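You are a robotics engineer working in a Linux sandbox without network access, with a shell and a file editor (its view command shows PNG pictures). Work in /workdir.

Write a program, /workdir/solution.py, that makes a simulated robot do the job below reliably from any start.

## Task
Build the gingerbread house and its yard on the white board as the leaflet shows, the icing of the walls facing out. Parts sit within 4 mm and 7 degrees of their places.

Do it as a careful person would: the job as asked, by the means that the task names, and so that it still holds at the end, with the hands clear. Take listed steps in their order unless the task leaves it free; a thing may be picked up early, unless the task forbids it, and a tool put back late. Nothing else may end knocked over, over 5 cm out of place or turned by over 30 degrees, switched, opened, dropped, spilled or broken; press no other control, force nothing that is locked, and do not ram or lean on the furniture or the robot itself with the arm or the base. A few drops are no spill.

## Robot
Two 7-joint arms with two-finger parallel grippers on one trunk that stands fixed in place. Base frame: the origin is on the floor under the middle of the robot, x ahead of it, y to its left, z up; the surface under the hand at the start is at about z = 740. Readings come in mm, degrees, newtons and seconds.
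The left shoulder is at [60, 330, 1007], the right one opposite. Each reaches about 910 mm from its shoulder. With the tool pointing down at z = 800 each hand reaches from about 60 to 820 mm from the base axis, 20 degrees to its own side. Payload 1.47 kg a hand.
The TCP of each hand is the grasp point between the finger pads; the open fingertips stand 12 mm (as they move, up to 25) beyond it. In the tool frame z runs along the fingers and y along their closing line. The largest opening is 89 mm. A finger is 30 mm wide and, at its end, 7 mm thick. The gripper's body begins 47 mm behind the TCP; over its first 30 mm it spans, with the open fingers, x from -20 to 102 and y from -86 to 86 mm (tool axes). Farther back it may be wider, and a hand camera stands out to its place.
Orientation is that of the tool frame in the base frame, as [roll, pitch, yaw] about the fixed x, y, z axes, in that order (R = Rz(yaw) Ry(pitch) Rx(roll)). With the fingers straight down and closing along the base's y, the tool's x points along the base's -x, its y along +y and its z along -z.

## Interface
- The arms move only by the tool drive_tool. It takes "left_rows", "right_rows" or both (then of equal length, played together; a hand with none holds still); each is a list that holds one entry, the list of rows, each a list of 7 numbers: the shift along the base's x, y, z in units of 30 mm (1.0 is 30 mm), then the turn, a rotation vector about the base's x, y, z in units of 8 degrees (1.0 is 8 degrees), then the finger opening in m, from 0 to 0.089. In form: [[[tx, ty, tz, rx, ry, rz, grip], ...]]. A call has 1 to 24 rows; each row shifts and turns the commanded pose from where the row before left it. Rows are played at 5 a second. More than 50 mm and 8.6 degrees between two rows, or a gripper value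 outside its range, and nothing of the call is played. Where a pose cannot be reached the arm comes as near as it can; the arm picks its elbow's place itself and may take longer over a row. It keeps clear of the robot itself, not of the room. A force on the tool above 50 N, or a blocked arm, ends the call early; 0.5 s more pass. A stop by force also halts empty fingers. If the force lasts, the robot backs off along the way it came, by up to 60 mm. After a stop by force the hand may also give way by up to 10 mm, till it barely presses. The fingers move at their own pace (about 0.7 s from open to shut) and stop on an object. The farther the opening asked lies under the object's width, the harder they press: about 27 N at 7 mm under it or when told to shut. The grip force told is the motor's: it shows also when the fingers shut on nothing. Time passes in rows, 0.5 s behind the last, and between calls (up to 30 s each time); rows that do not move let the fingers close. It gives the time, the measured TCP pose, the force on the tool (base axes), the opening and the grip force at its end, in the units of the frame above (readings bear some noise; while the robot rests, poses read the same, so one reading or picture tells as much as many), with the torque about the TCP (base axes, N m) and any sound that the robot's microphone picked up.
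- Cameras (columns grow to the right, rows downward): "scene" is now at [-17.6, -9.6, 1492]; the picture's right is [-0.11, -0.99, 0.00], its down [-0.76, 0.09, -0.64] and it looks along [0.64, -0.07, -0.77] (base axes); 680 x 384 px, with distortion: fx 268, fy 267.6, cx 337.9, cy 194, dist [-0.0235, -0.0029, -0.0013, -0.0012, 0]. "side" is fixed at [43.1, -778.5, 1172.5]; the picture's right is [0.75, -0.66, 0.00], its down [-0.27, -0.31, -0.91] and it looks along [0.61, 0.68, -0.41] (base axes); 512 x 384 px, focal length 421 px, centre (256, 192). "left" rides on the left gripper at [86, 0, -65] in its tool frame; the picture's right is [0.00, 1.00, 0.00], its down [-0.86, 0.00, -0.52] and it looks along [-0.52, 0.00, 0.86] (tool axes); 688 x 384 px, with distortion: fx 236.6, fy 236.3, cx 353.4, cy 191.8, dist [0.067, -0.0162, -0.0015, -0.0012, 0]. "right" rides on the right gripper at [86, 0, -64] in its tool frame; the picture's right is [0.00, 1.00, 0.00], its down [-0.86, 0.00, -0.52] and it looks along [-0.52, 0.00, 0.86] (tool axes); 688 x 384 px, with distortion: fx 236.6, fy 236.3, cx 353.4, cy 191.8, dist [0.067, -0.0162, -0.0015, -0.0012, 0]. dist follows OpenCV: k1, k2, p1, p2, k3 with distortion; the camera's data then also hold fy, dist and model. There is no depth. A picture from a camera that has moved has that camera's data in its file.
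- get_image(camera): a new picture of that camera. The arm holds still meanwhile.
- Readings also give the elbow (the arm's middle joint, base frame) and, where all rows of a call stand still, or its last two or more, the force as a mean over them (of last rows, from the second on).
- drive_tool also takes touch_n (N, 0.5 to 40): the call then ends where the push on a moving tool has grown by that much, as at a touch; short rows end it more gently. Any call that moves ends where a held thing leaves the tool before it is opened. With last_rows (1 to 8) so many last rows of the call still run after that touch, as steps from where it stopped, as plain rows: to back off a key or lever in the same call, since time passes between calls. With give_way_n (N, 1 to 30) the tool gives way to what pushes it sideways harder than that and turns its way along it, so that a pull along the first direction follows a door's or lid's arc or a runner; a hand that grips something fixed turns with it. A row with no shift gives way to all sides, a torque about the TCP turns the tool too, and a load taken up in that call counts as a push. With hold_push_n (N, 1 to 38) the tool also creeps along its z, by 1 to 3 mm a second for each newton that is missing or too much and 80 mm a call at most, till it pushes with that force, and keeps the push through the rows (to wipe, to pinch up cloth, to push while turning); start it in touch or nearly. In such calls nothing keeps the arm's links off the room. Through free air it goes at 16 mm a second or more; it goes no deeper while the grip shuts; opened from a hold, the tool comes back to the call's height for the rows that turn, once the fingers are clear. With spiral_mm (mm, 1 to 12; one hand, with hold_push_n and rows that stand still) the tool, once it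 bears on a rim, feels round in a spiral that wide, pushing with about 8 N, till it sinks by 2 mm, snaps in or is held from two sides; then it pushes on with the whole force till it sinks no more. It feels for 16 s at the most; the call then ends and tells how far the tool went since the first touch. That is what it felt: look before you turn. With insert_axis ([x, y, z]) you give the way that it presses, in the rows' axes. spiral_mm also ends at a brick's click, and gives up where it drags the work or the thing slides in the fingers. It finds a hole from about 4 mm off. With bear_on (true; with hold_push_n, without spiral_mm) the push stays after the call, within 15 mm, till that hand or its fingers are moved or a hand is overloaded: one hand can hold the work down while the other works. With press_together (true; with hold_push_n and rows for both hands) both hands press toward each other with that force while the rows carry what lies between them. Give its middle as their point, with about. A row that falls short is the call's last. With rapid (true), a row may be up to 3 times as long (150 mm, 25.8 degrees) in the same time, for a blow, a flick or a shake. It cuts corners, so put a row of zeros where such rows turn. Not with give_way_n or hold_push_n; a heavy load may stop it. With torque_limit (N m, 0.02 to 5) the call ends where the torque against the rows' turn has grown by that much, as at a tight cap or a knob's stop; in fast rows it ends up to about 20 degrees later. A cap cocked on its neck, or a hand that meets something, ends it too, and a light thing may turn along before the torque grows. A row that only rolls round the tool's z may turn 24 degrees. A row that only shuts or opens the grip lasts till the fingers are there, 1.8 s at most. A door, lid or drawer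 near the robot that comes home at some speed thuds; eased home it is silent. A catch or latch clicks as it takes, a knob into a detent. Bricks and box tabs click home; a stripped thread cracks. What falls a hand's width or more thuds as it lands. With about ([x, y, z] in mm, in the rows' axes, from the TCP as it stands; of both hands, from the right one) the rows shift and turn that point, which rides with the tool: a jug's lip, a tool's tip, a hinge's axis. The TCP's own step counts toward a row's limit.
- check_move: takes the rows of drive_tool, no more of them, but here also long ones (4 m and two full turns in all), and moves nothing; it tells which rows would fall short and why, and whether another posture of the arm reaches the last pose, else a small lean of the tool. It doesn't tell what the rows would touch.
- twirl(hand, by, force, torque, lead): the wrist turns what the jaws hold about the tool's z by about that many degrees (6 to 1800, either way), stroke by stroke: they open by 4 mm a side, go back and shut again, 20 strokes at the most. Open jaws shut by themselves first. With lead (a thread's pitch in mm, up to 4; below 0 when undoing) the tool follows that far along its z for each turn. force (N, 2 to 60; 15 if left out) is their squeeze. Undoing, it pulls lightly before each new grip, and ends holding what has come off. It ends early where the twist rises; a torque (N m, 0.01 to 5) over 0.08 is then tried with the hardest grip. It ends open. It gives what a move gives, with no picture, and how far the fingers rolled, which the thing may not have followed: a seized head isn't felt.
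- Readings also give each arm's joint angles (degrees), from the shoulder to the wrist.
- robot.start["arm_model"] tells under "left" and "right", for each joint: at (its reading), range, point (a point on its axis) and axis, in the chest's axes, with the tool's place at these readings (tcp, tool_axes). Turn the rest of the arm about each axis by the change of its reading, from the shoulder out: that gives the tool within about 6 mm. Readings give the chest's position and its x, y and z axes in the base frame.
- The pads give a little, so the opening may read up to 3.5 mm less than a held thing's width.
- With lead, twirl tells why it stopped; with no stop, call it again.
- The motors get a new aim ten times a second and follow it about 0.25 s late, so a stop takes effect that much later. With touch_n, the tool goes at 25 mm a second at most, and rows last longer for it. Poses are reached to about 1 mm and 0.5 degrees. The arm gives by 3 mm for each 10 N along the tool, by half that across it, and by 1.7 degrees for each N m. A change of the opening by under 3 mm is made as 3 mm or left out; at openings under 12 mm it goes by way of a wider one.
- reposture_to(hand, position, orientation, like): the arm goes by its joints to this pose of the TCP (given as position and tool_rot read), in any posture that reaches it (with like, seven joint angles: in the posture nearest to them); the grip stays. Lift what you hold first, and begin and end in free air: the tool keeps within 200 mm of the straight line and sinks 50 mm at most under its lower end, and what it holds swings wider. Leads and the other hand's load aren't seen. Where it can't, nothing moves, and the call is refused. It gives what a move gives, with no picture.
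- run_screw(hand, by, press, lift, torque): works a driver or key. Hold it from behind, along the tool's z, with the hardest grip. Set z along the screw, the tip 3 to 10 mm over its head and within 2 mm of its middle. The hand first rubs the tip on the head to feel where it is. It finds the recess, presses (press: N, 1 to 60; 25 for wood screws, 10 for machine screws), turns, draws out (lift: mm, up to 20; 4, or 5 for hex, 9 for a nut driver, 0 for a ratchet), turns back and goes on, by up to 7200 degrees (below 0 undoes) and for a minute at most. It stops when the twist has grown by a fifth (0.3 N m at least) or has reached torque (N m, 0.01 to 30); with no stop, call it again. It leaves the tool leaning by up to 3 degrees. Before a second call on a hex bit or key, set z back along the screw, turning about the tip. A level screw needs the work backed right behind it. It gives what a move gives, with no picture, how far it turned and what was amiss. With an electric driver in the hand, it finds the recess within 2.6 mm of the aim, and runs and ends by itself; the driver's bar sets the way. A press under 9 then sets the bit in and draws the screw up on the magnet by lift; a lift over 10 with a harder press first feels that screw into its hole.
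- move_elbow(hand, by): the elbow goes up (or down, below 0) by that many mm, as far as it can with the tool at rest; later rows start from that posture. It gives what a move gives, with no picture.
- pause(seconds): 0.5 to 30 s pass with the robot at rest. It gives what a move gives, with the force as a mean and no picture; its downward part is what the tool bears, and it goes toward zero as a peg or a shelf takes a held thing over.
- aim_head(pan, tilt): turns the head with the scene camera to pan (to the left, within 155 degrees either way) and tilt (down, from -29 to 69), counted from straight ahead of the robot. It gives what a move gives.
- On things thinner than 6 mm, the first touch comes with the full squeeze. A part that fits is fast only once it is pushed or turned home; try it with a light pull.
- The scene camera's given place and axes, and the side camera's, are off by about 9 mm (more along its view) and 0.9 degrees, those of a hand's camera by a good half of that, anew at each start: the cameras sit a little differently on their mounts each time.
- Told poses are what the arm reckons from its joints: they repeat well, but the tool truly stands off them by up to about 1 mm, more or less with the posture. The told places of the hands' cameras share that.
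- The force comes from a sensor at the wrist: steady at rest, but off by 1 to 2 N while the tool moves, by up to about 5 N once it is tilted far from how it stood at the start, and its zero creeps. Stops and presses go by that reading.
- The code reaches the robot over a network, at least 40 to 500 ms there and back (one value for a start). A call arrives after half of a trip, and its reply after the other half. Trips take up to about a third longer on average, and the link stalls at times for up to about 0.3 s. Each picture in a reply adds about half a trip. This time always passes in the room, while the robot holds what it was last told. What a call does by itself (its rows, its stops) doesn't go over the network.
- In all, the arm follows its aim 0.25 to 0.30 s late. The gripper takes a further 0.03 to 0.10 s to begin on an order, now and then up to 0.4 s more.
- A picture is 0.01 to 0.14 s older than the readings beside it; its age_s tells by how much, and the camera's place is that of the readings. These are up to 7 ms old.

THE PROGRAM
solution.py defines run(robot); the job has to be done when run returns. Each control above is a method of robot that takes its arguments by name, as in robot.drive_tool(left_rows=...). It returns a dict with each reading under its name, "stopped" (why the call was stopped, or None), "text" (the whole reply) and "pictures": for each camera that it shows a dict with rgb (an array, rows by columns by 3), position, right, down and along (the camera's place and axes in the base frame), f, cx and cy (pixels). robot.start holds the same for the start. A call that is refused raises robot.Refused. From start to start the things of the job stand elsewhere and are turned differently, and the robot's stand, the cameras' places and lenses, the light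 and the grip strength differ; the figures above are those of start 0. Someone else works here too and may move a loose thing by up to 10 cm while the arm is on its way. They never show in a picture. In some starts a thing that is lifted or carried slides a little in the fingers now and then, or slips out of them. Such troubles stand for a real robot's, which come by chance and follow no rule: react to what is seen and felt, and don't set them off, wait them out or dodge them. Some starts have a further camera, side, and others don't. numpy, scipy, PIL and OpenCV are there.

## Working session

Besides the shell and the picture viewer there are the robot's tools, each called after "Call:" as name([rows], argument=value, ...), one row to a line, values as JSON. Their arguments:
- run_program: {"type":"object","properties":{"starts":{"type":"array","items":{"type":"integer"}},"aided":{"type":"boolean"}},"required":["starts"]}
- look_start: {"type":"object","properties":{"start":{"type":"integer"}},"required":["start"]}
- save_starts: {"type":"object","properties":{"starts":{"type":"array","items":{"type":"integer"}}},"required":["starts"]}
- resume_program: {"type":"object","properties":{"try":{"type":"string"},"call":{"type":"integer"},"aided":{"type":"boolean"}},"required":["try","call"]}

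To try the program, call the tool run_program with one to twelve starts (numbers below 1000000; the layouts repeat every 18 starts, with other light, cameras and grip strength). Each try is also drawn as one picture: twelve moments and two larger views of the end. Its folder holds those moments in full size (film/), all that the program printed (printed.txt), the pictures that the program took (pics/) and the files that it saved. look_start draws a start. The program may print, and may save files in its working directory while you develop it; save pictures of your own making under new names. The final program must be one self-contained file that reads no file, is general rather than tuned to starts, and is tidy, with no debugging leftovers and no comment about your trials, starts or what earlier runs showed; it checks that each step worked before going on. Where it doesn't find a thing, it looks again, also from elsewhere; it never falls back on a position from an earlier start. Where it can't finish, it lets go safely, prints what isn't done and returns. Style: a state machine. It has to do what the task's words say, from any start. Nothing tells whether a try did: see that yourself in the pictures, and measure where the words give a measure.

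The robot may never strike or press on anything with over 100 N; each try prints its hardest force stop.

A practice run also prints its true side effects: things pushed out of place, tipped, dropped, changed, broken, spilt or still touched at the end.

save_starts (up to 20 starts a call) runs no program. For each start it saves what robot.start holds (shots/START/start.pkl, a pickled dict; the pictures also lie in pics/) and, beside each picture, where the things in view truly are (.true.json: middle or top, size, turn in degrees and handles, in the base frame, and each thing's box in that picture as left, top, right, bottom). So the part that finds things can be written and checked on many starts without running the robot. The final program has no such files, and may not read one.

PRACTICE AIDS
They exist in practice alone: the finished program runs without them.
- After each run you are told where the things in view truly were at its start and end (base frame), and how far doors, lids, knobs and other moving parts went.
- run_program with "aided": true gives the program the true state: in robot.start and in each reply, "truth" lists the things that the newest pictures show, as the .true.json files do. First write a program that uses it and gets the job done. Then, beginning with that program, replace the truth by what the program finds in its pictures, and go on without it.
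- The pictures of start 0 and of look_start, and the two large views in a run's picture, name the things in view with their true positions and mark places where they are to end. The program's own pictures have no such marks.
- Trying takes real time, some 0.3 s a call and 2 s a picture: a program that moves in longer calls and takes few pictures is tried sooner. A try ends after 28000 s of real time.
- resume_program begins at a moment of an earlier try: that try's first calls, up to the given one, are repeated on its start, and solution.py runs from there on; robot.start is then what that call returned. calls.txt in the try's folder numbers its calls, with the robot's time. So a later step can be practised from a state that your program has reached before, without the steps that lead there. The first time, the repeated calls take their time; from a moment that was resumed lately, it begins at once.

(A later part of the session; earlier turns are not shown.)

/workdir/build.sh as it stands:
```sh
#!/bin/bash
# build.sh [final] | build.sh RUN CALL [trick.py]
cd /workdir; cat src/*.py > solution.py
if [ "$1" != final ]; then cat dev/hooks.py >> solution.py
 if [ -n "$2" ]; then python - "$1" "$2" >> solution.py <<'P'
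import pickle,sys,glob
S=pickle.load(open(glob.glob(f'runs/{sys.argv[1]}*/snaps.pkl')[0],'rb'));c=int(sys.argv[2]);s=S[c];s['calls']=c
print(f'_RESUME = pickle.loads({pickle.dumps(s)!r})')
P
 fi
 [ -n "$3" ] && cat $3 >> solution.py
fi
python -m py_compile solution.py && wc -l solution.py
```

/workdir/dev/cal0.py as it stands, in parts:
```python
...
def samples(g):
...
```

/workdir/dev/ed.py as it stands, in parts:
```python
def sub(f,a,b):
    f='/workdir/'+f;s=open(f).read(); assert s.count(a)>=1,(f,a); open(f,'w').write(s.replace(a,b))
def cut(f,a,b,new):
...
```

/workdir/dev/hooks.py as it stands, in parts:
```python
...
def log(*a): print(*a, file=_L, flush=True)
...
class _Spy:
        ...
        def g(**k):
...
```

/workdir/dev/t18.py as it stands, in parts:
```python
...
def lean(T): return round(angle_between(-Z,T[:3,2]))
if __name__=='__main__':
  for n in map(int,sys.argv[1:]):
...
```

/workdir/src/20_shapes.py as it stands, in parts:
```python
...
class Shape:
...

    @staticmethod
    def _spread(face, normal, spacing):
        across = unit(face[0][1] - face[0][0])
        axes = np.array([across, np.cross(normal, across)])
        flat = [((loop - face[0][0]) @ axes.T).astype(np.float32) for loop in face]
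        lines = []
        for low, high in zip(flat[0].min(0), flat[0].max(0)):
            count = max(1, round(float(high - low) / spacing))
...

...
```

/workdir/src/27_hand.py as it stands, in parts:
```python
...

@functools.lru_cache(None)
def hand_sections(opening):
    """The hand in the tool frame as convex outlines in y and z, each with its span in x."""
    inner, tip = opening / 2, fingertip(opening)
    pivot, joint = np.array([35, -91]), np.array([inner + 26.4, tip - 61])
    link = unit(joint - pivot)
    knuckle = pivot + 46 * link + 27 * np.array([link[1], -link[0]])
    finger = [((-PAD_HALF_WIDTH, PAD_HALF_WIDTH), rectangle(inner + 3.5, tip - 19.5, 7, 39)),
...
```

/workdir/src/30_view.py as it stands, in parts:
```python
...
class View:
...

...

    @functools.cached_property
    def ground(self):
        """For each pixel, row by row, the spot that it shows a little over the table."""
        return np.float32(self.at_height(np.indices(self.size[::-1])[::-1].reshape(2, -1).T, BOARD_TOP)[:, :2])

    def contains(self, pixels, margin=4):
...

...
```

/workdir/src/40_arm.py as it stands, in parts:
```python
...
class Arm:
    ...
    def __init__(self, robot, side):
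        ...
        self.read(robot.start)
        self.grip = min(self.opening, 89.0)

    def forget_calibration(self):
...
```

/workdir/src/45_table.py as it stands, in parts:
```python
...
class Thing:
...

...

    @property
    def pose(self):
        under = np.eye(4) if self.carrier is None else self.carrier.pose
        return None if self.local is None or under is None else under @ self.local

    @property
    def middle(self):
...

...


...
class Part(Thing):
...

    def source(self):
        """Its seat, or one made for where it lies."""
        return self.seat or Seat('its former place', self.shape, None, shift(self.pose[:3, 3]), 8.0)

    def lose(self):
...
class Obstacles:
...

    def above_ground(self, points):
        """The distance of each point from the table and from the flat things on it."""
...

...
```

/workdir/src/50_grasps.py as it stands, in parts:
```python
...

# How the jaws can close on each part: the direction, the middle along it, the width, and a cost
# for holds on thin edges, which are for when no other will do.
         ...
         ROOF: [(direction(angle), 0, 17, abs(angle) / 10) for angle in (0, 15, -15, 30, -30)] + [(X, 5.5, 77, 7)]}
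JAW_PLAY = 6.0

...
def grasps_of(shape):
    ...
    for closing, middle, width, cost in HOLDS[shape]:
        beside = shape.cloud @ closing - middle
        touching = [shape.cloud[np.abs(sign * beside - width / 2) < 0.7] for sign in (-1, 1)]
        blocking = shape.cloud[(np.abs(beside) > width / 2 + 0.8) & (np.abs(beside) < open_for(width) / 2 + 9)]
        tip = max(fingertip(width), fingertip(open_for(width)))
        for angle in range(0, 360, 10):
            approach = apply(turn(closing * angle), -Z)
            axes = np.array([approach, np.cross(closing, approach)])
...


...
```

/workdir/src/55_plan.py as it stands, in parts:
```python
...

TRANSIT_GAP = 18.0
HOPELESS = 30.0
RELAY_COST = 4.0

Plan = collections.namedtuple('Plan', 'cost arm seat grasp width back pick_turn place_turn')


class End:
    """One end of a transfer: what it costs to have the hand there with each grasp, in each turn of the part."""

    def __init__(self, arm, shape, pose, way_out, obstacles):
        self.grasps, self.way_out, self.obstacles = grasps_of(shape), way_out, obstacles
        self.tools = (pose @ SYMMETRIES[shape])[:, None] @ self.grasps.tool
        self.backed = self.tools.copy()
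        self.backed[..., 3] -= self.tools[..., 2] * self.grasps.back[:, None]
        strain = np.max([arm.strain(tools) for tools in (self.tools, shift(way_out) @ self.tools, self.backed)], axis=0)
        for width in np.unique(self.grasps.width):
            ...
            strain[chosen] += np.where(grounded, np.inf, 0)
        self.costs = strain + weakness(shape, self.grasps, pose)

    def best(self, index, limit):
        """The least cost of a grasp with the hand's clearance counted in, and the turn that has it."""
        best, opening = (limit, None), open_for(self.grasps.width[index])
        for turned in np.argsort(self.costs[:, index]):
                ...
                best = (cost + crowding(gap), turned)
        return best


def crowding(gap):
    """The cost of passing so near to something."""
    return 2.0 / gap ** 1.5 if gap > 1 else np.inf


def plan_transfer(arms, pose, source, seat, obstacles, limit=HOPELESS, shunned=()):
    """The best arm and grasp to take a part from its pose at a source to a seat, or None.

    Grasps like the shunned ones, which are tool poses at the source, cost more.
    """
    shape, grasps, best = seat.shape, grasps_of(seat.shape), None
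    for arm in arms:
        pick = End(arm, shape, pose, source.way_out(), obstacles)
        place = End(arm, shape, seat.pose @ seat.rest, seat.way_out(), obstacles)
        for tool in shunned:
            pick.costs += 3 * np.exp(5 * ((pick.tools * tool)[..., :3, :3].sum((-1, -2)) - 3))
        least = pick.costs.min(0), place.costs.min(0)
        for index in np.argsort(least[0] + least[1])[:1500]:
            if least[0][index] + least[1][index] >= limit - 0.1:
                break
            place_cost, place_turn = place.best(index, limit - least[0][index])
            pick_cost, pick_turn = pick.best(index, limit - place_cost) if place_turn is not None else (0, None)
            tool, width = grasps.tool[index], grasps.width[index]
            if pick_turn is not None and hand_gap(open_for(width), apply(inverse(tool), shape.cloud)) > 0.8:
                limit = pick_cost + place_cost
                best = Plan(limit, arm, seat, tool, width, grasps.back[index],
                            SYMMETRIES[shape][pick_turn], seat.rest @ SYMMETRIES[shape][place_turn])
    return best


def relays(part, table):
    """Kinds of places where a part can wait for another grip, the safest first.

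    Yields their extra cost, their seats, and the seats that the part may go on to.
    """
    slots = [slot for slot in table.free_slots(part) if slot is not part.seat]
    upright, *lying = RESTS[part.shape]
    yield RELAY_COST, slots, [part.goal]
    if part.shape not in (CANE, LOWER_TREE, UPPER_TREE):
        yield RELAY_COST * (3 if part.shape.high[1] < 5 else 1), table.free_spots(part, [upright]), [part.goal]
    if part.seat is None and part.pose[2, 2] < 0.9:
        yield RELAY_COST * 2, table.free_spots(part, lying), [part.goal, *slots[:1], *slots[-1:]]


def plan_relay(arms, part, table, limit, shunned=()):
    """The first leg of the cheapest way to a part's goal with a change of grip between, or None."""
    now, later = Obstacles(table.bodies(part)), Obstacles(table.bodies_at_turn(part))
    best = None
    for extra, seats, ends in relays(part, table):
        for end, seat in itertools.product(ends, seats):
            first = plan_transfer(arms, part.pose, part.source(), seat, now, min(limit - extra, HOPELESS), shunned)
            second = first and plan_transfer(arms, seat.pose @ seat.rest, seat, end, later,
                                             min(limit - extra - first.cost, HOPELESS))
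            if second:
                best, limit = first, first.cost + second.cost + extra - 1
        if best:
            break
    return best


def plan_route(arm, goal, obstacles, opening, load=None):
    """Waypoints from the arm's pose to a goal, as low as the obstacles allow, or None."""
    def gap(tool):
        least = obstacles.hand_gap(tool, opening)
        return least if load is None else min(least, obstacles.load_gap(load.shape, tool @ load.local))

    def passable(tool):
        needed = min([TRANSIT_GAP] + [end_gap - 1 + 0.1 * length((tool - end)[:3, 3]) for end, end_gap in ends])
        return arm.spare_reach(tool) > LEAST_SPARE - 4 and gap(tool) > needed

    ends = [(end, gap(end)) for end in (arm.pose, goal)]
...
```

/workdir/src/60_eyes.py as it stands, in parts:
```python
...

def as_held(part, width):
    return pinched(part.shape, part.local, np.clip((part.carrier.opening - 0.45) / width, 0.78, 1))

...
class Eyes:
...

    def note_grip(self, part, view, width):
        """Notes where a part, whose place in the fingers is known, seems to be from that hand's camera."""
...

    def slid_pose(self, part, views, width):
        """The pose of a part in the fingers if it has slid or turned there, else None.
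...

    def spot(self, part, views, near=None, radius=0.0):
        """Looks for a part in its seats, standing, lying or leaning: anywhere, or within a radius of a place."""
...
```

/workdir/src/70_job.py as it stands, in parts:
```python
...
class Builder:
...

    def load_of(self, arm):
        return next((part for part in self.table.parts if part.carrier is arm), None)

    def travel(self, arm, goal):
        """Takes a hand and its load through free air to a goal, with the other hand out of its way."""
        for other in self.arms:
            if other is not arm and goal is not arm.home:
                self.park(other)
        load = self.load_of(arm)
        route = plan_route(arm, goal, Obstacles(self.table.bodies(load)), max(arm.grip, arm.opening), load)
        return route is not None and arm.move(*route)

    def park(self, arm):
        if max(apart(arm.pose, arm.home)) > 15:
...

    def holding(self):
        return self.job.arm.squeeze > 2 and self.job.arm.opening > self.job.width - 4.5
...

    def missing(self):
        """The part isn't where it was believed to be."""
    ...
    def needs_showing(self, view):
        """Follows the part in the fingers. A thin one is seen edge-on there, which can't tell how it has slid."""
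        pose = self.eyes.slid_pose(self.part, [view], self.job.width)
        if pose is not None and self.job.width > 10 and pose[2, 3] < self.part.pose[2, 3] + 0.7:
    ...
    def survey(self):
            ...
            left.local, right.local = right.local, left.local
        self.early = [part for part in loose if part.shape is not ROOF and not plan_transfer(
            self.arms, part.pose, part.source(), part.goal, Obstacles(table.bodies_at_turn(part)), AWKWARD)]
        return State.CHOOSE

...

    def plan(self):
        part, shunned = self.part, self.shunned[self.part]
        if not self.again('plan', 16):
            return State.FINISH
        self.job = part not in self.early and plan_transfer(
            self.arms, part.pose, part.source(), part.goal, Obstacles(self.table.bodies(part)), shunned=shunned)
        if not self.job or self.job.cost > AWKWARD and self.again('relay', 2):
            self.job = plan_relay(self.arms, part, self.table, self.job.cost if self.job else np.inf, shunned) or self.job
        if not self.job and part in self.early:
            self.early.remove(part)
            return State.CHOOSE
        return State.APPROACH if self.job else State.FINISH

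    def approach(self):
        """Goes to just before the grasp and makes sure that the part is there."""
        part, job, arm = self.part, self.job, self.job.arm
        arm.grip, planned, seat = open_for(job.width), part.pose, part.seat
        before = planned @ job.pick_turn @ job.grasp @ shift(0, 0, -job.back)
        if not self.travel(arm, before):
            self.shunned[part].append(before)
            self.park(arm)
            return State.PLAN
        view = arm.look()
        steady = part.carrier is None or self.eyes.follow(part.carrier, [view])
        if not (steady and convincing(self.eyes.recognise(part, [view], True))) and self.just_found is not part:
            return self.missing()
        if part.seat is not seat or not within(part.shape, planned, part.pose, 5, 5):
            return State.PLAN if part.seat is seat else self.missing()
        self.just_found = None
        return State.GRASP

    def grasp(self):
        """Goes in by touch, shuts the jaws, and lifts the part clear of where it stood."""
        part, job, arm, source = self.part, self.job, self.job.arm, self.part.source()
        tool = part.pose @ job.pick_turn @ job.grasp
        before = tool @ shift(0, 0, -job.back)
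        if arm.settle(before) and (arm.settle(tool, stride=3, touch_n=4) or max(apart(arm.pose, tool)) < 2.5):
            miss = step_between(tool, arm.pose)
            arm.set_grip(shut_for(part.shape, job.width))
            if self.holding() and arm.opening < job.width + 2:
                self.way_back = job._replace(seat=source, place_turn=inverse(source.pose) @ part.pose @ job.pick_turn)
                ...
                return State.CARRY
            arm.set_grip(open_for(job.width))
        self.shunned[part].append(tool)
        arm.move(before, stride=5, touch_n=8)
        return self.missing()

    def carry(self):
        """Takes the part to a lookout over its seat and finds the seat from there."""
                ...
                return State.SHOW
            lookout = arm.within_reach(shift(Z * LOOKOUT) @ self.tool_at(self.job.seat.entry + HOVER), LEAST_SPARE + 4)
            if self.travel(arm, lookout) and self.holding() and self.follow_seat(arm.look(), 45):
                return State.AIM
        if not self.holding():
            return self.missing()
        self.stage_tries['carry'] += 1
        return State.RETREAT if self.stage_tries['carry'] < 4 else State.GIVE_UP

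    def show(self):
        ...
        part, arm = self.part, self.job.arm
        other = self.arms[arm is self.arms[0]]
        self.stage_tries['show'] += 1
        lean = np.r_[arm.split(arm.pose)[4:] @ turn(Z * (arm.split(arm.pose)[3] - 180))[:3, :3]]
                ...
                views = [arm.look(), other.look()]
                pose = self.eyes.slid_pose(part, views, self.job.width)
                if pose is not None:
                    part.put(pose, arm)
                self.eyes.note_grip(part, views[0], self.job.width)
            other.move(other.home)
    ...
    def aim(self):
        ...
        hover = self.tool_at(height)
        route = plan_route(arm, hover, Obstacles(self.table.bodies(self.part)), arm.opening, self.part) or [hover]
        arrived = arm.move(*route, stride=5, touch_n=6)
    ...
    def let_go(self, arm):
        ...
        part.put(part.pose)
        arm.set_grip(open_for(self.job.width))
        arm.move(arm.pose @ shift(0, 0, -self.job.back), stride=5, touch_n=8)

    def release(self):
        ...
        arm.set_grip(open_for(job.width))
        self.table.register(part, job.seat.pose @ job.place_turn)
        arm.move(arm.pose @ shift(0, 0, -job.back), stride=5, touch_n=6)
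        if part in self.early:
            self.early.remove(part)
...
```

```bash
cd /workdir; python - <<'E'
import sys;sys.path.insert(0,'dev')
from ed import *
f='src/50_grasps.py'
sub(f,'''        beside = shape.cloud @ closing - middle
        touching = [shape.cloud[np.abs(sign * beside - width / 2) < 0.7] for sign in (-1, 1)]
        blocking = shape.cloud[(np.abs(beside) > width / 2 + 0.8) & (np.abs(beside) < open_for(width) / 2 + 9)]
''','''        samples = shape.cloud if cost < 3 else np.vstack([shape.skin, shape.edge])
        beside = samples @ closing - middle
        touching = [samples[np.abs(sign * beside - width / 2) < 0.7] for sign in (-1, 1)]
        blocking = samples[(np.abs(beside) > width / 2 + 0.8) & (np.abs(beside) < open_for(width) / 2 + 9)]
''')
sub(f,"apply(turn(closing * angle), -Z)","apply(turn(closing * angle), Y if closing[2] else -Z)")
E
cd dev; python - <<'E'
from lib import *
for s in HOLDS:
    t=time.time();g=grasps_of(s);print(len(g.width),{float(w):int((g.width==w).sum()) for w in np.unique(g.width)},round(time.time()-t,1))
E
time python t44.py 12 0 2 7 9 11 13
```

```text
4384 {7.0: 4020, 14.6: 164, 76.4: 200} 0.3
19736 {7.0: 5236, 68.0: 6916, 80.0: 7584} 1.0
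26234 {7.0: 7862, 41.0: 8220, 60.0: 10152} 1.2
25714 {7.0: 8206, 24.0: 220, 31.0: 156, 43.4: 430, 54.0: 6678, 64.0: 10024} 1.2
19332 {7.0: 7294, 31.0: 156, 43.4: 430, 54.0: 5844, 68.0: 5608} 1.0
19994 {7.8: 11568, 27.8: 2324, 72.4: 6102} 1.0
21924 {27.0: 12004, 45.0: 9920} 1.0
8488 {17.6: 8488} 0.3
8488 {17.6: 8488} 0.3
8488 {17.6: 8488} 0.3
5196 {17.0: 428, 77.0: 4768} 0.4
door gable 0:NONE[-9, 12, 4] 1:l23/60 2:l23/60 3:l13/30 4:r13/30 5:l13/30 6:r13/30 7:r14/30 8:l14/30 9:l13/30 10:l13/30 11:l13/30
left wall 0:l4/0 1:r4/10 2:l5/10 3:r4/10 4:l4/10 5:r4/10 6:l4/10 7:l4/0 8:r4/0 9:r4/0 10:l4/0 11:l4/10
left fence 0:r5/10 1:r11/0 2:r4/0 3:r10/0 4:r4/0 5:r4/0 6:r4/0 7:l5/0 8:l4/0 9:r5/0 10:l4/10 11:l4/0
left lower tree half 0:r7/0 1:r4/0 2:r5/10 3:r4/0 4:l10/10 5:r5/10 6:r9/10 7:l9/40 8:r7/30 9:r4/0 10:l8/0 11:r4/0
left upper tree half 0:r5/0 1:l10/0 2:r5/0 3:r5/0 4:r9/0 5:r5/0 6:r7/20 7:r5/0 8:r6/0 9:r6/0 10:r9/0 11:r10/0
left candy cane 0:l11/20 1:r3/0 2:r3/0 3:l6/0 4:r12/20 5:r4/0 6:r3/0 7:l6/0 8:NONE[16, -58, 4] 9:NONE[-76, -7, 4] 10:NONE[148, 87, -14] 11:l11/50
real	0m45.330s
user	0m44.613s
sys	0m0.557s
```

```bash
cd /workdir; python - <<'E'
import sys;sys.path.insert(0,'dev')
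from ed import *
f='src/27_hand.py'
sub(f,'''@functools.lru_cache(None)
def hand_corners''','''@functools.lru_cache(None)
def hand_cloud(opening):
    return np.vstack([extruded(hand_sections(opening)[:4], 2.0).cloud, extruded(hand_sections(opening)[4:], 4.0).cloud])


@functools.lru_cache(None)
def hand_corners''')
f='src/45_table.py'
sub(f,'''    def above_ground(self, points):''','''    def with_hand(self, tool, opening):
        """These obstacles and a hand."""
        more = copy.copy(self)
        more.points = np.hstack([self.points, apply(tool, hand_cloud(round(opening))).T])
        return more

    def above_ground(self, points):''')
sub(f,'''        """Its seat, or one made for where it lies."""
        return self.seat or Seat('its former place', self.shape, None, shift(self.pose[:3, 3]), 8.0)
''','''        """Its seat, or one made for where it lies or is held out."""
        return self.seat or Seat('its former place', self.shape, None, shift(self.pose[:3, 3]), -HOVER if self.giver else 8.0)
''')
sub(f,'''    def source(self):''','''    @property
    def giver(self):
        """The arm that holds it, if any."""
        return self.carrier if isinstance(self.carrier, Arm) else None

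    def source(self):''')
f='src/40_arm.py'
sub(f,'''        self.grip = min(self.opening, 89.0)
''','''        self.grip, self.job = min(self.opening, 89.0), None
''')
f='src/55_plan.py'
sub(f,'''class End:
    """One end of a transfer: what it costs to have the hand there with each grasp, in each turn of the part."""

    def __init__(self, arm, shape, pose, way_out, obstacles):
        self.grasps, self.way_out, self.obstacles = grasps_of(shape), way_out, obstacles
''','''class End:
    """One end of a transfer: what it costs to have the hand there with each grasp, in each turn of the part.

    Grasps like the shunned ones, which are poses of the tool, cost more.
    """

    def __init__(self, arm, shape, pose, way_out, obstacles, shunned=()):
        self.shape, self.grasps, self.way_out, self.obstacles = shape, grasps_of(shape), way_out, obstacles
''')
sub(f,'''        self.costs = strain + weakness(shape, self.grasps, pose)
''','''        self.costs = strain + weakness(shape, self.grasps, pose)
        for tool in shunned:
            self.costs += 3 * np.exp(5 * ((self.tools * tool)[..., :3, :3].sum((-1, -2)) - 3))
        self.least = self.costs.min(0)
''')
cut(f,'''        return best


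def crowding''','def relays','''        return best

    def fits(self, index):
        """Whether the open hand goes over the part itself."""
        tool, width = self.grasps.tool[index], self.grasps.width[index]
        return hand_gap(open_for(width), apply(inverse(tool), self.shape.cloud)) > 0.8

    def choices(self, count):
        """So many cheap grasps that are unlike each other, with their costs and turns."""
        free, chosen = [], []
        for width in np.unique(self.grasps.width):
            indices = np.flatnonzero((self.grasps.width == width) & (self.least < HOPELESS))
            trials = ((*self.best(index, HOPELESS), index) for index in indices[np.argsort(self.least[indices])])
            free += itertools.islice((trial for trial in trials if trial[1] is not None), 400)
        for cost, turned, index in sorted(free):
            unlike = (length((self.grasps.tool[index] - self.grasps.tool[other]) * (20, 20, 20, 1)) > 8 for *_, other in chosen)
            if len(chosen) < count and all(unlike) and self.fits(index):
                chosen.append((cost, turned, index))
        return chosen


def crowding(gap):
    """The cost of passing so near to something."""
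    return 2.0 / gap ** 1.5 if gap > 1 else np.inf


def pick_end(arm, part, obstacles, shunned):
    """The end where an arm takes a part as it now stands, lies or is held out."""
    if part.giver:
        obstacles = obstacles.with_hand(part.giver.pose, open_for(part.giver.job.width))
    return End(arm, part.shape, part.pose, part.source().way_out(), obstacles, shunned)


def seat_end(arm, seat, obstacles):
    return End(arm, seat.shape, seat.pose @ seat.rest, seat.way_out(), obstacles)


def plan_transfer(picks, seat, obstacles, limit=HOPELESS):
    """The best arm and grasp to take a part to a seat, or None; picks holds each arm's end at the part."""
    shape, grasps, best = seat.shape, grasps_of(seat.shape), None
    for arm, pick in picks.items():
        place = seat_end(arm, seat, obstacles)
        for index in np.argsort(pick.least + place.least)[:1500]:
            if pick.least[index] + place.least[index] >= limit - 0.1:
                break
            place_cost, place_turn = place.best(index, limit - pick.least[index])
            pick_cost, pick_turn = pick.best(index, limit - place_cost) if place_turn is not None else (0, None)
            if pick_turn is not None and pick.fits(index):
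                limit = pick_cost + place_cost
                best = Plan(limit, arm, seat, grasps.tool[index], grasps.width[index], grasps.back[index],
                            SYMMETRIES[shape][pick_turn], seat.rest @ SYMMETRIES[shape][place_turn])
    return best


''')
cut(f,'def relays','def plan_route','''def relays(part, table):
    """Kinds of places where a part can wait for another grip, the safest first, each with its extra cost."""
    upright, *lying = RESTS[part.shape]
    thin = part.shape.high[1] < 5
    yield RELAY_COST, [slot for slot in table.free_slots(part) if slot is not part.seat]
    if part.shape not in (CANE, LOWER_TREE, UPPER_TREE):
        yield RELAY_COST * (3 if thin else 1), table.free_spots(part, [upright])
    if not thin and part.pose[2, 2] < 0.9:
        yield RELAY_COST * 2, table.free_spots(part, lying)


def plan_relay(picks, arms, part, table, limit):
    """The first leg of the cheapest way to a part's goal that sets it down for another grip, or None.

    The plan's cost is that of the whole way.
    """
    now, later = Obstacles(table.bodies(part)), Obstacles(table.bodies_at_turn(part))
    best = None
    for extra, seats in relays(part, table):
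        for seat in seats:
            first = plan_transfer(picks, seat, now, min(limit - extra, HOPELESS))
            second = first and plan_transfer({arm: seat_end(arm, seat, later) for arm in arms}, part.goal, later,
                                             min(limit - extra - first.cost, HOPELESS))
            if second:
                best = first._replace(cost=first.cost + second.cost + extra)
                limit = best.cost - 1
        if best:
            break
    return best


def meeting(giver, taker, give, take):
    """The least awkward turn of a part for two arms whose tools have these poses on it, and its cost."""
    down, across = unit(give[:3, 2] + take[:3, 2]), unit(give[:3, 2] - take[:3, 2]) * giver.sign
    upright = frame(axes=[np.cross(across, down), -across, -down]) @ shift(-take[:3, 3])
    poses = MEETING @ TILTS @ upright
    strain = giver.strain(poses @ give) + taker.strain(poses @ take)
    return poses[strain.argmin()], strain.min()


def plan_handover(picks, arms, part, table, limit):
    """The first leg of the cheapest way to a part's goal that passes it to the other hand in the air, or None."""
    shape, grasps, obstacles, best = part.shape, grasps_of(part.shape), Obstacles(table.bodies(part)), None
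    ends = [(RELAY_COST, part.goal)] + [(3 * RELAY_COST, slot) for slot in table.free_slots(part)[::3]]
    for giver, pick in picks.items():
        taker = arms[giver is arms[0]]
        takes = [(extra + cost, index) for extra, seat in ends for cost, _, index in seat_end(taker, seat, obstacles).choices(30)]
        for (pick_cost, turned, first), (take_cost, second), flip in itertools.product(
                pick.choices(30), takes, SYMMETRIES[shape][:2]):
            give, take = grasps.tool[first], flip @ grasps.tool[second]
            pose, strain = meeting(giver, taker, give, take) if pick_cost + take_cost < limit else (None, np.inf)
            cost = pick_cost + take_cost + strain
            if cost < limit:
                hand = apply(inverse(take) @ give, hand_cloud(round(open_for(grasps.width[first]))))
                cost += crowding(min(hand_gap(open_for(grasps.width[second]), hand + back * Z) for back in (0, 15, 35)) - 2)
            if cost < limit:
                while min(obstacles.load_gap(shape, pose), *(obstacles.hand_gap(pose @ tool, 89) for tool in (give, take))) < 24:
                    pose = shift(15 * Z) @ pose
                limit, seat = cost, Seat('the other hand', shape, None, pose, -HOVER)
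                best = Plan(cost, giver, seat, give, grasps.width[first], grasps.back[first], SYMMETRIES[shape][turned], np.eye(4))
    return best


''')
sub(f,'''RELAY_COST = 4.0
''','''RELAY_COST = 4.0
# Where one hand takes a part from the other, and the ways in which the two may be turned there.
MEETING = shift(430, 0, 860)
TILTS = np.array([turn(Z * yaw) @ turn(X * roll) @ turn(Y * pitch)
                  for yaw in (0, 25, -25, 50, -50) for roll in (0, 15, -15) for pitch in (0, -20)])
''')
sub(f,'''def plan_route(arm, goal, obstacles, opening, load=None):
    """Waypoints from the arm's pose to a goal, as low as the obstacles allow, or None."""''','''def plan_route(arm, goal, obstacles, load, margin):
    """Waypoints from the arm's pose to a goal, as low as a margin from the obstacles allows, or None."""''')
sub(f,"least = obstacles.hand_gap(tool, opening)","least = obstacles.hand_gap(tool, max(arm.grip, arm.opening))")
sub(f,"min([TRANSIT_GAP] +","min([margin] +")
sub(f,"TRANSIT_GAP = 18.0\n","")
f='src/70_job.py'
cut(f,"    def travel(self","    def park",'''    def travel(self, arm, goal):
        """Takes a hand and its load through free air to a goal; the other hand makes way, unless it holds something."""
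        other, load = self.other(arm), self.load_of(arm)
        if goal is not arm.home and not self.load_of(other):
            self.park(other)
        obstacles = Obstacles(self.table.bodies(load)).with_hand(other.pose, other.opening)
        route = plan_route(arm, goal, obstacles, load, 18) or plan_route(arm, goal, obstacles, load, 6)
        return route is not None and arm.move(*route)

''')
sub(f,'''    def load_of(self, arm):''','''    def other(self, arm):
        return self.arms[arm is self.arms[0]]

    def load_of(self, arm):''')
sub(f,"        other = self.arms[arm is self.arms[0]]\n","        other = self.other(arm)\n")
sub(f,'''        self.early = [part for part in loose if part.shape is not ROOF and not plan_transfer(
            self.arms, part.pose, part.source(), part.goal, Obstacles(table.bodies_at_turn(part)), AWKWARD)]
''','''        for part in loose:
            later = Obstacles(table.bodies_at_turn(part))
            if part.shape is not ROOF and not plan_transfer(self.picks(part, later), part.goal, later, AWKWARD):
                self.early.append(part)
''')
sub(f,'''    def holding(self):''','''    def picks(self, part, obstacles):
        return {arm: pick_end(arm, part, obstacles, self.shunned[part]) for arm in self.arms if arm is not part.giver}

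    def holding(self):''')
cut(f,"    def plan(self):","    def carry",'''    def plan(self):
        """Chooses the arm and the grasp: straight to the goal if that goes well, else with a change of grip between."""
        part, obstacles = self.part, Obstacles(self.table.bodies(self.part))
        if not self.again('plan', 20):
            return State.FINISH
        picks = self.picks(part, obstacles)
        job = part not in self.early and plan_transfer(picks, part.goal, obstacles)
        if not job or job.cost > AWKWARD and not part.giver and self.again('relay', 4):
            for planner in (plan_handover, plan_relay)[part in self.early:]:
                job = planner(picks, self.arms, part, self.table, job.cost if job else 2 * HOPELESS) or job
        if job:
            self.job = job
            return State.APPROACH
        if part.giver:
            self.job = part.giver.job
            return State.GIVE_UP
        if part in self.early:
            self.early.remove(part)
            return State.CHOOSE
        return State.FINISH

    def approach(self):
        """Goes to just before the grasp and makes sure that the part is there."""
        part, job, arm = self.part, self.job, self.job.arm
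        arm.grip, planned, seat = open_for(job.width), part.pose, part.seat
        before = planned @ job.pick_turn @ job.grasp @ shift(0, 0, -job.back)
        if not self.travel(arm, before):
            self.shunned[part].append(before)
            self.park(arm)
            return State.PLAN
        view = arm.look()
        if part.giver:
            there = self.eyes.follow_offer(part, [part.giver.look(), view])
        else:
            steady = part.carrier is None or self.eyes.follow(part.carrier, [view])
            there = steady and convincing(self.eyes.recognise(part, [view], True)) or self.just_found is part
        if not there or part.seat is not seat:
            return self.missing()
        if not within(part.shape, planned, part.pose, 5, 5):
            return State.PLAN
        self.just_found = None
        return State.GRASP

    def grasp(self):
        """Goes in by touch, shuts the jaws, and frees the part from where it stood or from the other hand."""
        part, job, arm, source, giver = self.part, self.job, self.job.arm, self.part.source(), self.part.giver
        tool = part.pose @ job.pick_turn @ job.grasp
        before = tool @ shift(0, 0, -job.back)
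        if arm.settle(before) and (arm.settle(tool, stride=3, touch_n=4) or max(apart(arm.pose, tool)) < 2.5):
            miss = step_between(tool, arm.pose)
            arm.set_grip(shut_for(part.shape, job.width))
            if self.holding() and arm.opening < job.width + 2:
                self.way_back = job._replace(seat=source, place_turn=inverse(source.pose) @ part.pose @ job.pick_turn)
                arm.job, part.carrier, part.seat = job, arm, None
                part.local = inverse(job.grasp @ motion(miss * (1, 0, 1, 0, 1, 0)))
                self.stage_tries.clear()
                if giver:
                    self.way_back = job
                    self.withdraw(giver)
                self.eyes.note_grip(part, arm.look())
                arm.move(shift(source.way_out()) @ arm.pose, stride=5, touch_n=15)
                return State.CARRY
            arm.set_grip(open_for(job.width))
        self.shunned[part].append(tool)
        arm.move(before, stride=5, touch_n=8)
        return State.PLAN if giver else self.missing()

''')
sub(f,'''            lookout = arm.within_reach(shift(Z * LOOKOUT) @ self.tool_at(self.job.seat.entry + HOVER), LEAST_SPARE + 4)
            if self.travel(arm, lookout) and self.holding() and self.follow_seat(arm.look(), 45):
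                return State.AIM
''','''            lookout = arm.within_reach(shift(Z * LOOKOUT) @ self.tool_at(self.job.seat.entry + HOVER), LEAST_SPARE + 4)
            if self.job.seat.entry < 0:
                if self.travel(arm, self.tool_at(0)) and self.holding():
                    self.eyes.follow_offer(self.part, [arm.look()])
                    return State.PLAN
            elif self.travel(arm, lookout) and self.holding() and self.follow_seat(arm.look(), 45):
                return State.AIM
''')
sub(f,"self.eyes.slid_pose(self.part, [view], self.job.width)","self.eyes.slid_pose(self.part, [view])")
sub(f,"self.eyes.slid_pose(part, views, self.job.width)","self.eyes.slid_pose(part, views)")
sub(f,"self.eyes.note_grip(part, views[0], self.job.width)","self.eyes.note_grip(part, views[0])")
sub(f,"plan_route(arm, hover, Obstacles(self.table.bodies(self.part)), arm.opening, self.part) or [hover]","plan_route(arm, hover, Obstacles(self.table.bodies(self.part)), self.part, 2) or [hover]")
sub(f,'''        arm.set_grip(open_for(self.job.width))
        arm.move(arm.pose @ shift(0, 0, -self.job.back), stride=5, touch_n=8)
''','''        self.withdraw(arm)
''')
sub(f,'''        arm.set_grip(open_for(job.width))
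        self.table.register(part, job.seat.pose @ job.place_turn)
        arm.move(arm.pose @ shift(0, 0, -job.back), stride=5, touch_n=6)
''','''        self.table.register(part, job.seat.pose @ job.place_turn)
        self.withdraw(job.arm)
''')
sub(f,"        part, job, arm = self.part, self.job, self.job.arm\n        self.table.register(part, job.seat.pose","        part, job = self.part, self.job\n        self.table.register(part, job.seat.pose")
sub(f,'''    def missing(self):''','''    @staticmethod
    def withdraw(arm):
        """Opens the jaws and backs off from what they held."""
        arm.set_grip(open_for(arm.job.width))
        arm.move(arm.pose @ shift(0, 0, -arm.job.back), stride=5, touch_n=6)

    def missing(self):''')
f='src/60_eyes.py'
sub(f,'''def as_held(part, width):
    return pinched(part.shape, part.local, np.clip((part.carrier.opening - 0.45) / width, 0.78, 1))''','''def as_held(part):
    return pinched(part.shape, part.local, np.clip((part.giver.opening - 0.45) / part.giver.job.width, 0.78, 1))''')
sub(f,"def note_grip(self, part, view, width):","def note_grip(self, part, view):")
sub(f,"def slid_pose(self, part, views, width):","def slid_pose(self, part, views):")
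sub(f,"as_held(part, width)","as_held(part)")
sub(f,'''    def spot(self''','''    def follow_offer(self, part, views):
        """Measures a part that one hand holds out to the other; tells whether it shows there."""
        found = measure(as_held(part), part.pose, views, self.table.bodies(part) + views[0].fingers, part.giver.pose,
                        (1.5, 0.7, 1.5, 0.7, 3, 1), (4, 0, 6, 2, 18, 3))
        if convincing(found):
            part.put(found.pose, part.giver)
        return convincing(found)

    def spot(self''')
E
cat > dev/t43.py <<'E'
from t18 import *
def state(n,k):
    tb=table(n)
    for p in tb.parts[:k]: p.put(p.goal.pose,tb.board);p.seat=p.goal
    return tb
def drop(tb,k,rng):
    p=tb.parts[k];sh=p.shape;o=Obstacles(tb.bodies(p));src=p.middle;goal=apply(p.goal.pose,sh.middle)
    while 1:
        u=rng.choice([0,rng.random(),1,1]);c=src+(goal-src)*u+rng.normal(size=3)*30
        rest=RESTS[sh][rng.integers(1,3) if len(RESTS[sh])==3 else rng.integers(len(RESTS[sh]))]
        P=shift(c)@turn(Z*rng.uniform(0,360))@rest@shift(-sh.middle);P=grounded(sh,P,tb.floor(c))
        pts=apply(inverse(P),o.points.T[o.points[2]>tb.floor(c)+1.5])
        hull=np.array([tb.floor(q) for q in apply(P,sh.edge[::9])])
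        if sh.distance(pts)>1.5 and (hull>=tb.floor(c)).mean()>.75 and hull.max()<=tb.floor(c) and not(k>3 and box_gap(apply(inverse(tb.board.pose),c)[:2],np.array([-50,-9]),np.array([50,89]))<0): return P
def solve(n,tb,k):
    b=Builder(FakeRobot(n));b.table=tb;p=b.part=tb.parts[k];out=[]
    for leg in range(5):
        if b.plan() is not State.APPROACH: return False,out
        pl=b.job;a=p.pose@pl.pick_turn@pl.grasp;c=pl.seat.pose@pl.place_turn@pl.grasp
        out.append(f'{pl.arm.side[0]}{pl.cost:.0f}({lean(a)},{lean(c)})w{pl.width:.0f}'+('' if pl.seat is p.goal else '>'+pl.seat.name.split()[-1]))
        if pl.seat.entry<0: pl.arm.pose=c;pl.arm.job=pl;p.seat=None;p.put(pl.seat.pose,pl.arm)
        else: tb.register(p,pl.seat.pose@pl.place_turn)
        if p.done: return True,out
    return False,out
if __name__=='__main__':
  N=int(sys.argv[1])
  for k in map(int,sys.argv[2:]):
    ok=0
    for i in range(N):
        rng=np.random.default_rng(100*k+i);n=int(rng.integers(18));tb=state(n,k);p=tb.parts[k];P=drop(tb,k,rng);p.seat=None;p.put(P);t=time.time()
        loc=apply(inverse(tb.board.pose),p.middle).round().astype(int);r,out=solve(n,tb,k);ok+=r
        if not r or os.environ.get('V'): print('  ',i,'L',n,loc,'' if r else 'FAIL',*out,round(time.time()-t),flush=True)
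    print(p.name,ok,'/',N,flush=True)
E
cd dev; (V=1 timeout 560 python t43.py 4 0 2 7 > /tmp/a.txt 2>&1 &  V=1 timeout 560 python t43.py 4 9 11 13 > /tmp/b.txt 2>&1; wait); cat /tmp/a.txt /tmp/b.txt
```

```text
   0 L 15 [-9 12  4] FAIL 7
   1 L 8 [39  6  4]  l40(60,34)w15>hand r3(26,20)w7 9
   2 L 15 [13  8  4] FAIL 4
   3 L 14 [ 17 -34   4]  l29(30,60)w76>rack l2(0,0)w7 7
door gable 2 / 4
   0 L 0 [-177   44  -14]  l11(0,45)w80>hand r2(45,0)w7 12
   1 L 5 [-78  42   4]  r12(0,45)w80>hand l2(45,0)w7 13
   2 L 3 [-91  55   4]  l23(60,54)w68>hand r8(54,20)w7 7
   3 L 5 [-76  37   4]  l13(0,45)w68>hand r3(45,0)w7 12
left wall 4 / 4
   0 L 4 [88 23  4]  r22(10,42)w60>hand l10(41,40)w7 27
   1 L 1 [91  0  4]  r20(0,45)w41>hand l5(45,0)w7 24
   2 L 2 [219 -31   6]  r12(0,45)w60>hand l4(45,10)w7 28
   3 L 17 [-88  65   4]  r18(0,45)w41>hand l5(45,0)w7 27
left fence 4 / 4
   0 L 10 [247  22   6]  r16(0,45)w54>hand l3(45,0)w7 25
   1 L 11 [292  14   6]  r20(50,40)w31 25
   2 L 13 [262 -27   6]  r16(0,45)w54>hand l3(45,0)w7 22
   3 L 14 [250  40   6]  r15(0,45)w54>hand l3(45,0)w7 19
left lower tree half 4 / 4
   0 L 8 [252  21   6]  r18(0,45)w54>hand l5(46,0)w7 24
   1 L 3 [ 25 -43   4]  l18(0,45)w54>hand r6(45,10)w7 15
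   2 L 6 [305  57   6]  r18(0,45)w54>hand l5(46,0)w7 23
   3 L 7 [294  45   6]  r18(0,45)w54>hand l5(46,0)w7 23
left upper tree half 4 / 4
   0 L 9 [  2 -41   4] FAIL 23
   1 L 1 [188  13   7]  r13(0,45)w8>hand l5(45,2)w8 19
   2 L 8 [235  46   7]  r12(0,45)w8>hand l5(45,2)w8 20
   3 L 10 [  4 -66   4]  l14(0,45)w8>hand r4(45,2)w8 21
left candy cane 3 / 4
```

```bash
cd /workdir; python - <<'E'
import sys;sys.path.insert(0,'dev')
from ed import *
f='src/50_grasps.py'
cut(f,"# How the jaws can close","JAW_PLAY = 6.0",'''# How the jaws can close on each part: the direction, the middle along it, the width, and a cost.
# Holds on thin edges are for parts that lie flat, and for when no other will do.
ON_EDGES = 3
FLAT = (Y, 0, 7, 0)
TIERS = [FLAT, (X, 0, 54, 3), (X, 0, 43.4, 3), (X, 0, 31, 3)]
TABS = [(slope, slope[2] * APEX + TAB_FROM_RIDGE, 14.6, 6) for slope in (turn(Y * angle)[:3, 0] for angle in (PITCH, 180 - PITCH))]
HOLDS = {GABLE: [FLAT, (X, 0, 76.4, 3), *TABS], WALL: [FLAT, (X, 0, 80, 5), (Z, 34, 68, 5)],
         FENCE: [FLAT, (X, 0, 60, 5), (Z, 20.5, 41, 5)], LOWER_TREE: TIERS + [(X, 0, 24, 3), (Z, 32, 64, 5)],
         UPPER_TREE: TIERS + [(Z, 34, 68, 5)], CANE: [(Y, 0, 7.8, 0), (X, 0, 7.8, 3), (X, 10, 27.8, 5), (Z, 36.2, 72.4, 9)],
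         CHIMNEY: [(X, 0, 27, 0), (Y, 0, 27, 0), (Z, 22.5, 45, 5)],
         ROOF: [(direction(angle), 0, 17, abs(angle) / 11) for angle in (0, 15, -15, 30, -30)] + [(X, 5.5, 77, 7)],
         **{shape: [(Y, 0, 17.6, 0)] for shape in GUMDROPS.values()}}
''')
sub(f,"if cost < 3 else","if cost < ON_EDGES else")
f='src/55_plan.py'
sub(f,'''    return End(arm, seat.shape, seat.pose @ seat.rest, seat.way_out(), obstacles)
''','''    """The end at a seat; a part held by its edges is hard to guide into one."""
    end = End(arm, seat.shape, seat.pose @ seat.rest, seat.way_out(), obstacles)
    end.costs += 8 * (end.grasps.cost >= ON_EDGES) * (seat.entry > 0)
    return end
''')
sub(f,'''        self.least = self.costs.min(0)
''','''
    @functools.cached_property
    def least(self):
        return self.costs.min(0)
''')
E
./sm 018_start54 017_start32 | cut -c1-150
cat > dev/drop1.py <<'E'

_DROPPED=set()
def _TRICK(b, name):
    k=b.table.parts.index(b.part) if b.part else -1
    if name=='choose' and b.part and b.part.done and k>=_LAST: return State.FINISH
    if name=='carry' and k in _DROP and k not in _DROPPED:
        _DROPPED.add(k);arm=b.job.arm;rng=np.random.default_rng(int(_G['calls']));u=_DROP[k]
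        look=arm.within_reach(shift(Z * LOOKOUT) @ b.tool_at(b.job.seat.entry + HOVER), LEAST_SPARE + 4)
        route=plan_route(arm,look,Obstacles(b.table.bodies(b.part)),b.part,18) or [look]
        poses=[p for a,c in zip([arm.pose]+route,route) for p in arm.path(a,c,35)]
        n=max(1,int(len(poses)*(rng.random() if u is None else u)))
        if n>2: arm.move(*poses[:n-2])
        arm.grip=open_for(b.job.width)+10;arm.drive(poses[max(0,n-2):n+2]);arm.set_grip(0)
        log('    DROPPED at',apply(inverse(b.table.board.pose),b.part.middle));return b.missing()
E
(cat dev/drop1.py; echo '_DROP={2:.5,3:1};_LAST=3') > /tmp/tr.py
```

```text
== 017_start32
 ORIENT CALIBRATE SURVEY
#88 door gable: L1.8 c a i(0)
#112 window gable: L11.6 c a i(-0)
#134 left wall: L2.0 c a i(0)
#156 right wall: L2.6 c a i(0)
#177 left roof: L5.8 c a i(-1)
#198 right roof: R8.1 c a i(-0) Tch[1>2]
#219 chimney: R1.9 c a i(-0)
#241 left fence: R3.3 c a i(0)
#263 right fence: R2.8 c a i(1)
#281 left lower tree half: R1.4 c a i(1) Tch[0>12]
#303 right lower tree half: R1.4 c a i(0)
#325 left upper tree half: R3.6 c a i(0) Tch[0>9]
#353 right upper tree half: R3.7 c a i(-0) Tch[0>10]
#384 left candy cane: R3.0 c Tca[4>3] SHOW c a i(9)(0) Tch[3>3]
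#416 right candy cane: R11.3 c a i(-0) Tch[2>8] Tch[1>1]
#441 red gumdrop: R7.1 c Tca a i(3)(3) Tch Tch
#464 yellow gumdrop: R7.1 c a i(-0)
#483 purple gumdrop: R9.6 c a i(-0) INSPECT SEEK INSPECT FINISH END 1169s calls 535 pics 173 cpu 198
== 018_start54
 ORIENT CALIBRATE SURVEY
#88 door gable: L2.7 c a i(-0)
#112 window gable: L11.3 c a i(0)
#133 left wall: L2.6 c a i(0)
#160 right wall: L4.8 c a i(0)
#182 left roof: L5.9 c a i(-1)
#200 right roof: R7.5 c a i(-1)
#222 chimney: R1.8 c a i(0)
#241 left fence: R2.8 c a i(0)
#259 right fence: R2.7 c a i(0)
#279 left lower tree half: R1.4 c a i(1)
#297 right lower tree half: R1.4 c a i(0)
#317 left upper tree half: R3.7 c a i(0)
#344 right upper tree half: R3.7 c a i(0)
#371 left candy cane: R3.0 c a nr Tai[5>7] SHOW c a nr i(0)
#400 right candy cane: R3.9 c a i(8)(8) SHOW c a i(0)
#433 red gumdrop: R7.1 c a i(-0)
#454 yellow gumdrop: R9.5 c a i(-0)
#478 purple gumdrop: R7.3 c a i(-1) INSPECT FINISH END 1137s calls 505 pics 160 cpu 258
```

```bash
cd /workdir; ./build.sh 018_start54 133 /tmp/tr.py
```

```text
2211 solution.py
```

Call:
resume_program(try="018_start54", call=133, aided=true)

```text
start 54: the program ran to its end; ended at 877 s after 223 calls; force stops 0; side effects: none; picture: runs/019_start54/film.png
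truly, at the start (base frame, mm): snow board middle [631.0, -120.0, 749.0], turned -96.0 degrees; window gable middle [751.0, 310.0, 802.0], turned -98.0 degrees; door gable middle [733.0, 187.0, 802.0], turned -98.0 degrees; gingerbread wall middle [704.0, 317.0, 783.0], turned -98.0 degrees; gingerbread roof middle [608.0, 318.0, 758.0], turned 75.0 degrees; tree lower half middle [665.0, -395.0, 781.0], turned -90.0 degrees; tree upper half middle [710.0, -395.0, 783.0], turned -90.0 degrees; biscuit fence middle [620.0, -395.0, 769.0], turned -90.0 degrees; candy cane middle [696.0, -327.0, 782.0], turned 0.0 degrees; gingerbread wall middle [686.0, 194.0, 783.0], turned -98.0 degrees; gingerbread roof middle [561.0, 213.0, 758.0], turned -98.0 degrees; tree lower half middle [665.0, -475.0, 781.0], turned -90.0 degrees; tree upper half middle [710.0, -475.0, 783.0], turned -90.0 degrees; biscuit fence middle [620.0, -475.0, 769.0], turned -90.0 degrees; candy cane middle [696.0, -543.0, 782.0], turned 0.0 degrees; biscuit chimney middle [461.0, -193.0, 762.0], turned 134.0 degrees
truly, at the end (base frame, mm): snow board middle [631.0, -120.0, 749.0], turned -96.0 degrees; window gable middle [723.0, -128.0, 800.0], turned 84.0 degrees; door gable middle [619.0, -119.0, 800.0], turned -96.0 degrees; gingerbread wall middle [677.0, -78.0, 781.0], turned 174.0 degrees; gingerbread roof middle [608.0, 318.0, 758.0], turned 75.0 degrees; tree lower half middle [665.0, -395.0, 781.0], turned -90.0 degrees; tree upper half middle [710.0, -395.0, 783.0], turned -90.0 degrees; biscuit fence middle [620.0, -395.0, 769.0], turned -90.0 degrees; candy cane middle [696.0, -327.0, 782.0], turned 0.0 degrees; gingerbread wall middle [667.0, -170.0, 781.0], turned -6.0 degrees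; gingerbread roof middle [561.0, 213.0, 758.0], turned -98.0 degrees; tree lower half middle [665.0, -475.0, 781.0], turned -90.0 degrees; tree upper half middle [710.0, -475.0, 783.0], turned -90.0 degrees; biscuit fence middle [620.0, -475.0, 769.0], turned -90.0 degrees; candy cane middle [696.0, -543.0, 782.0], turned 0.0 degrees; biscuit chimney middle [461.0, -193.0, 762.0], turned 134.0 degrees
Not in place: left roof, right roof, chimney, left fence, right fence, left lower tree half, right lower tree half, left upper tree half, right upper tree half, left candy cane, right candy cane, red gumdrop, yellow gumdrop, purple gumdrop
```

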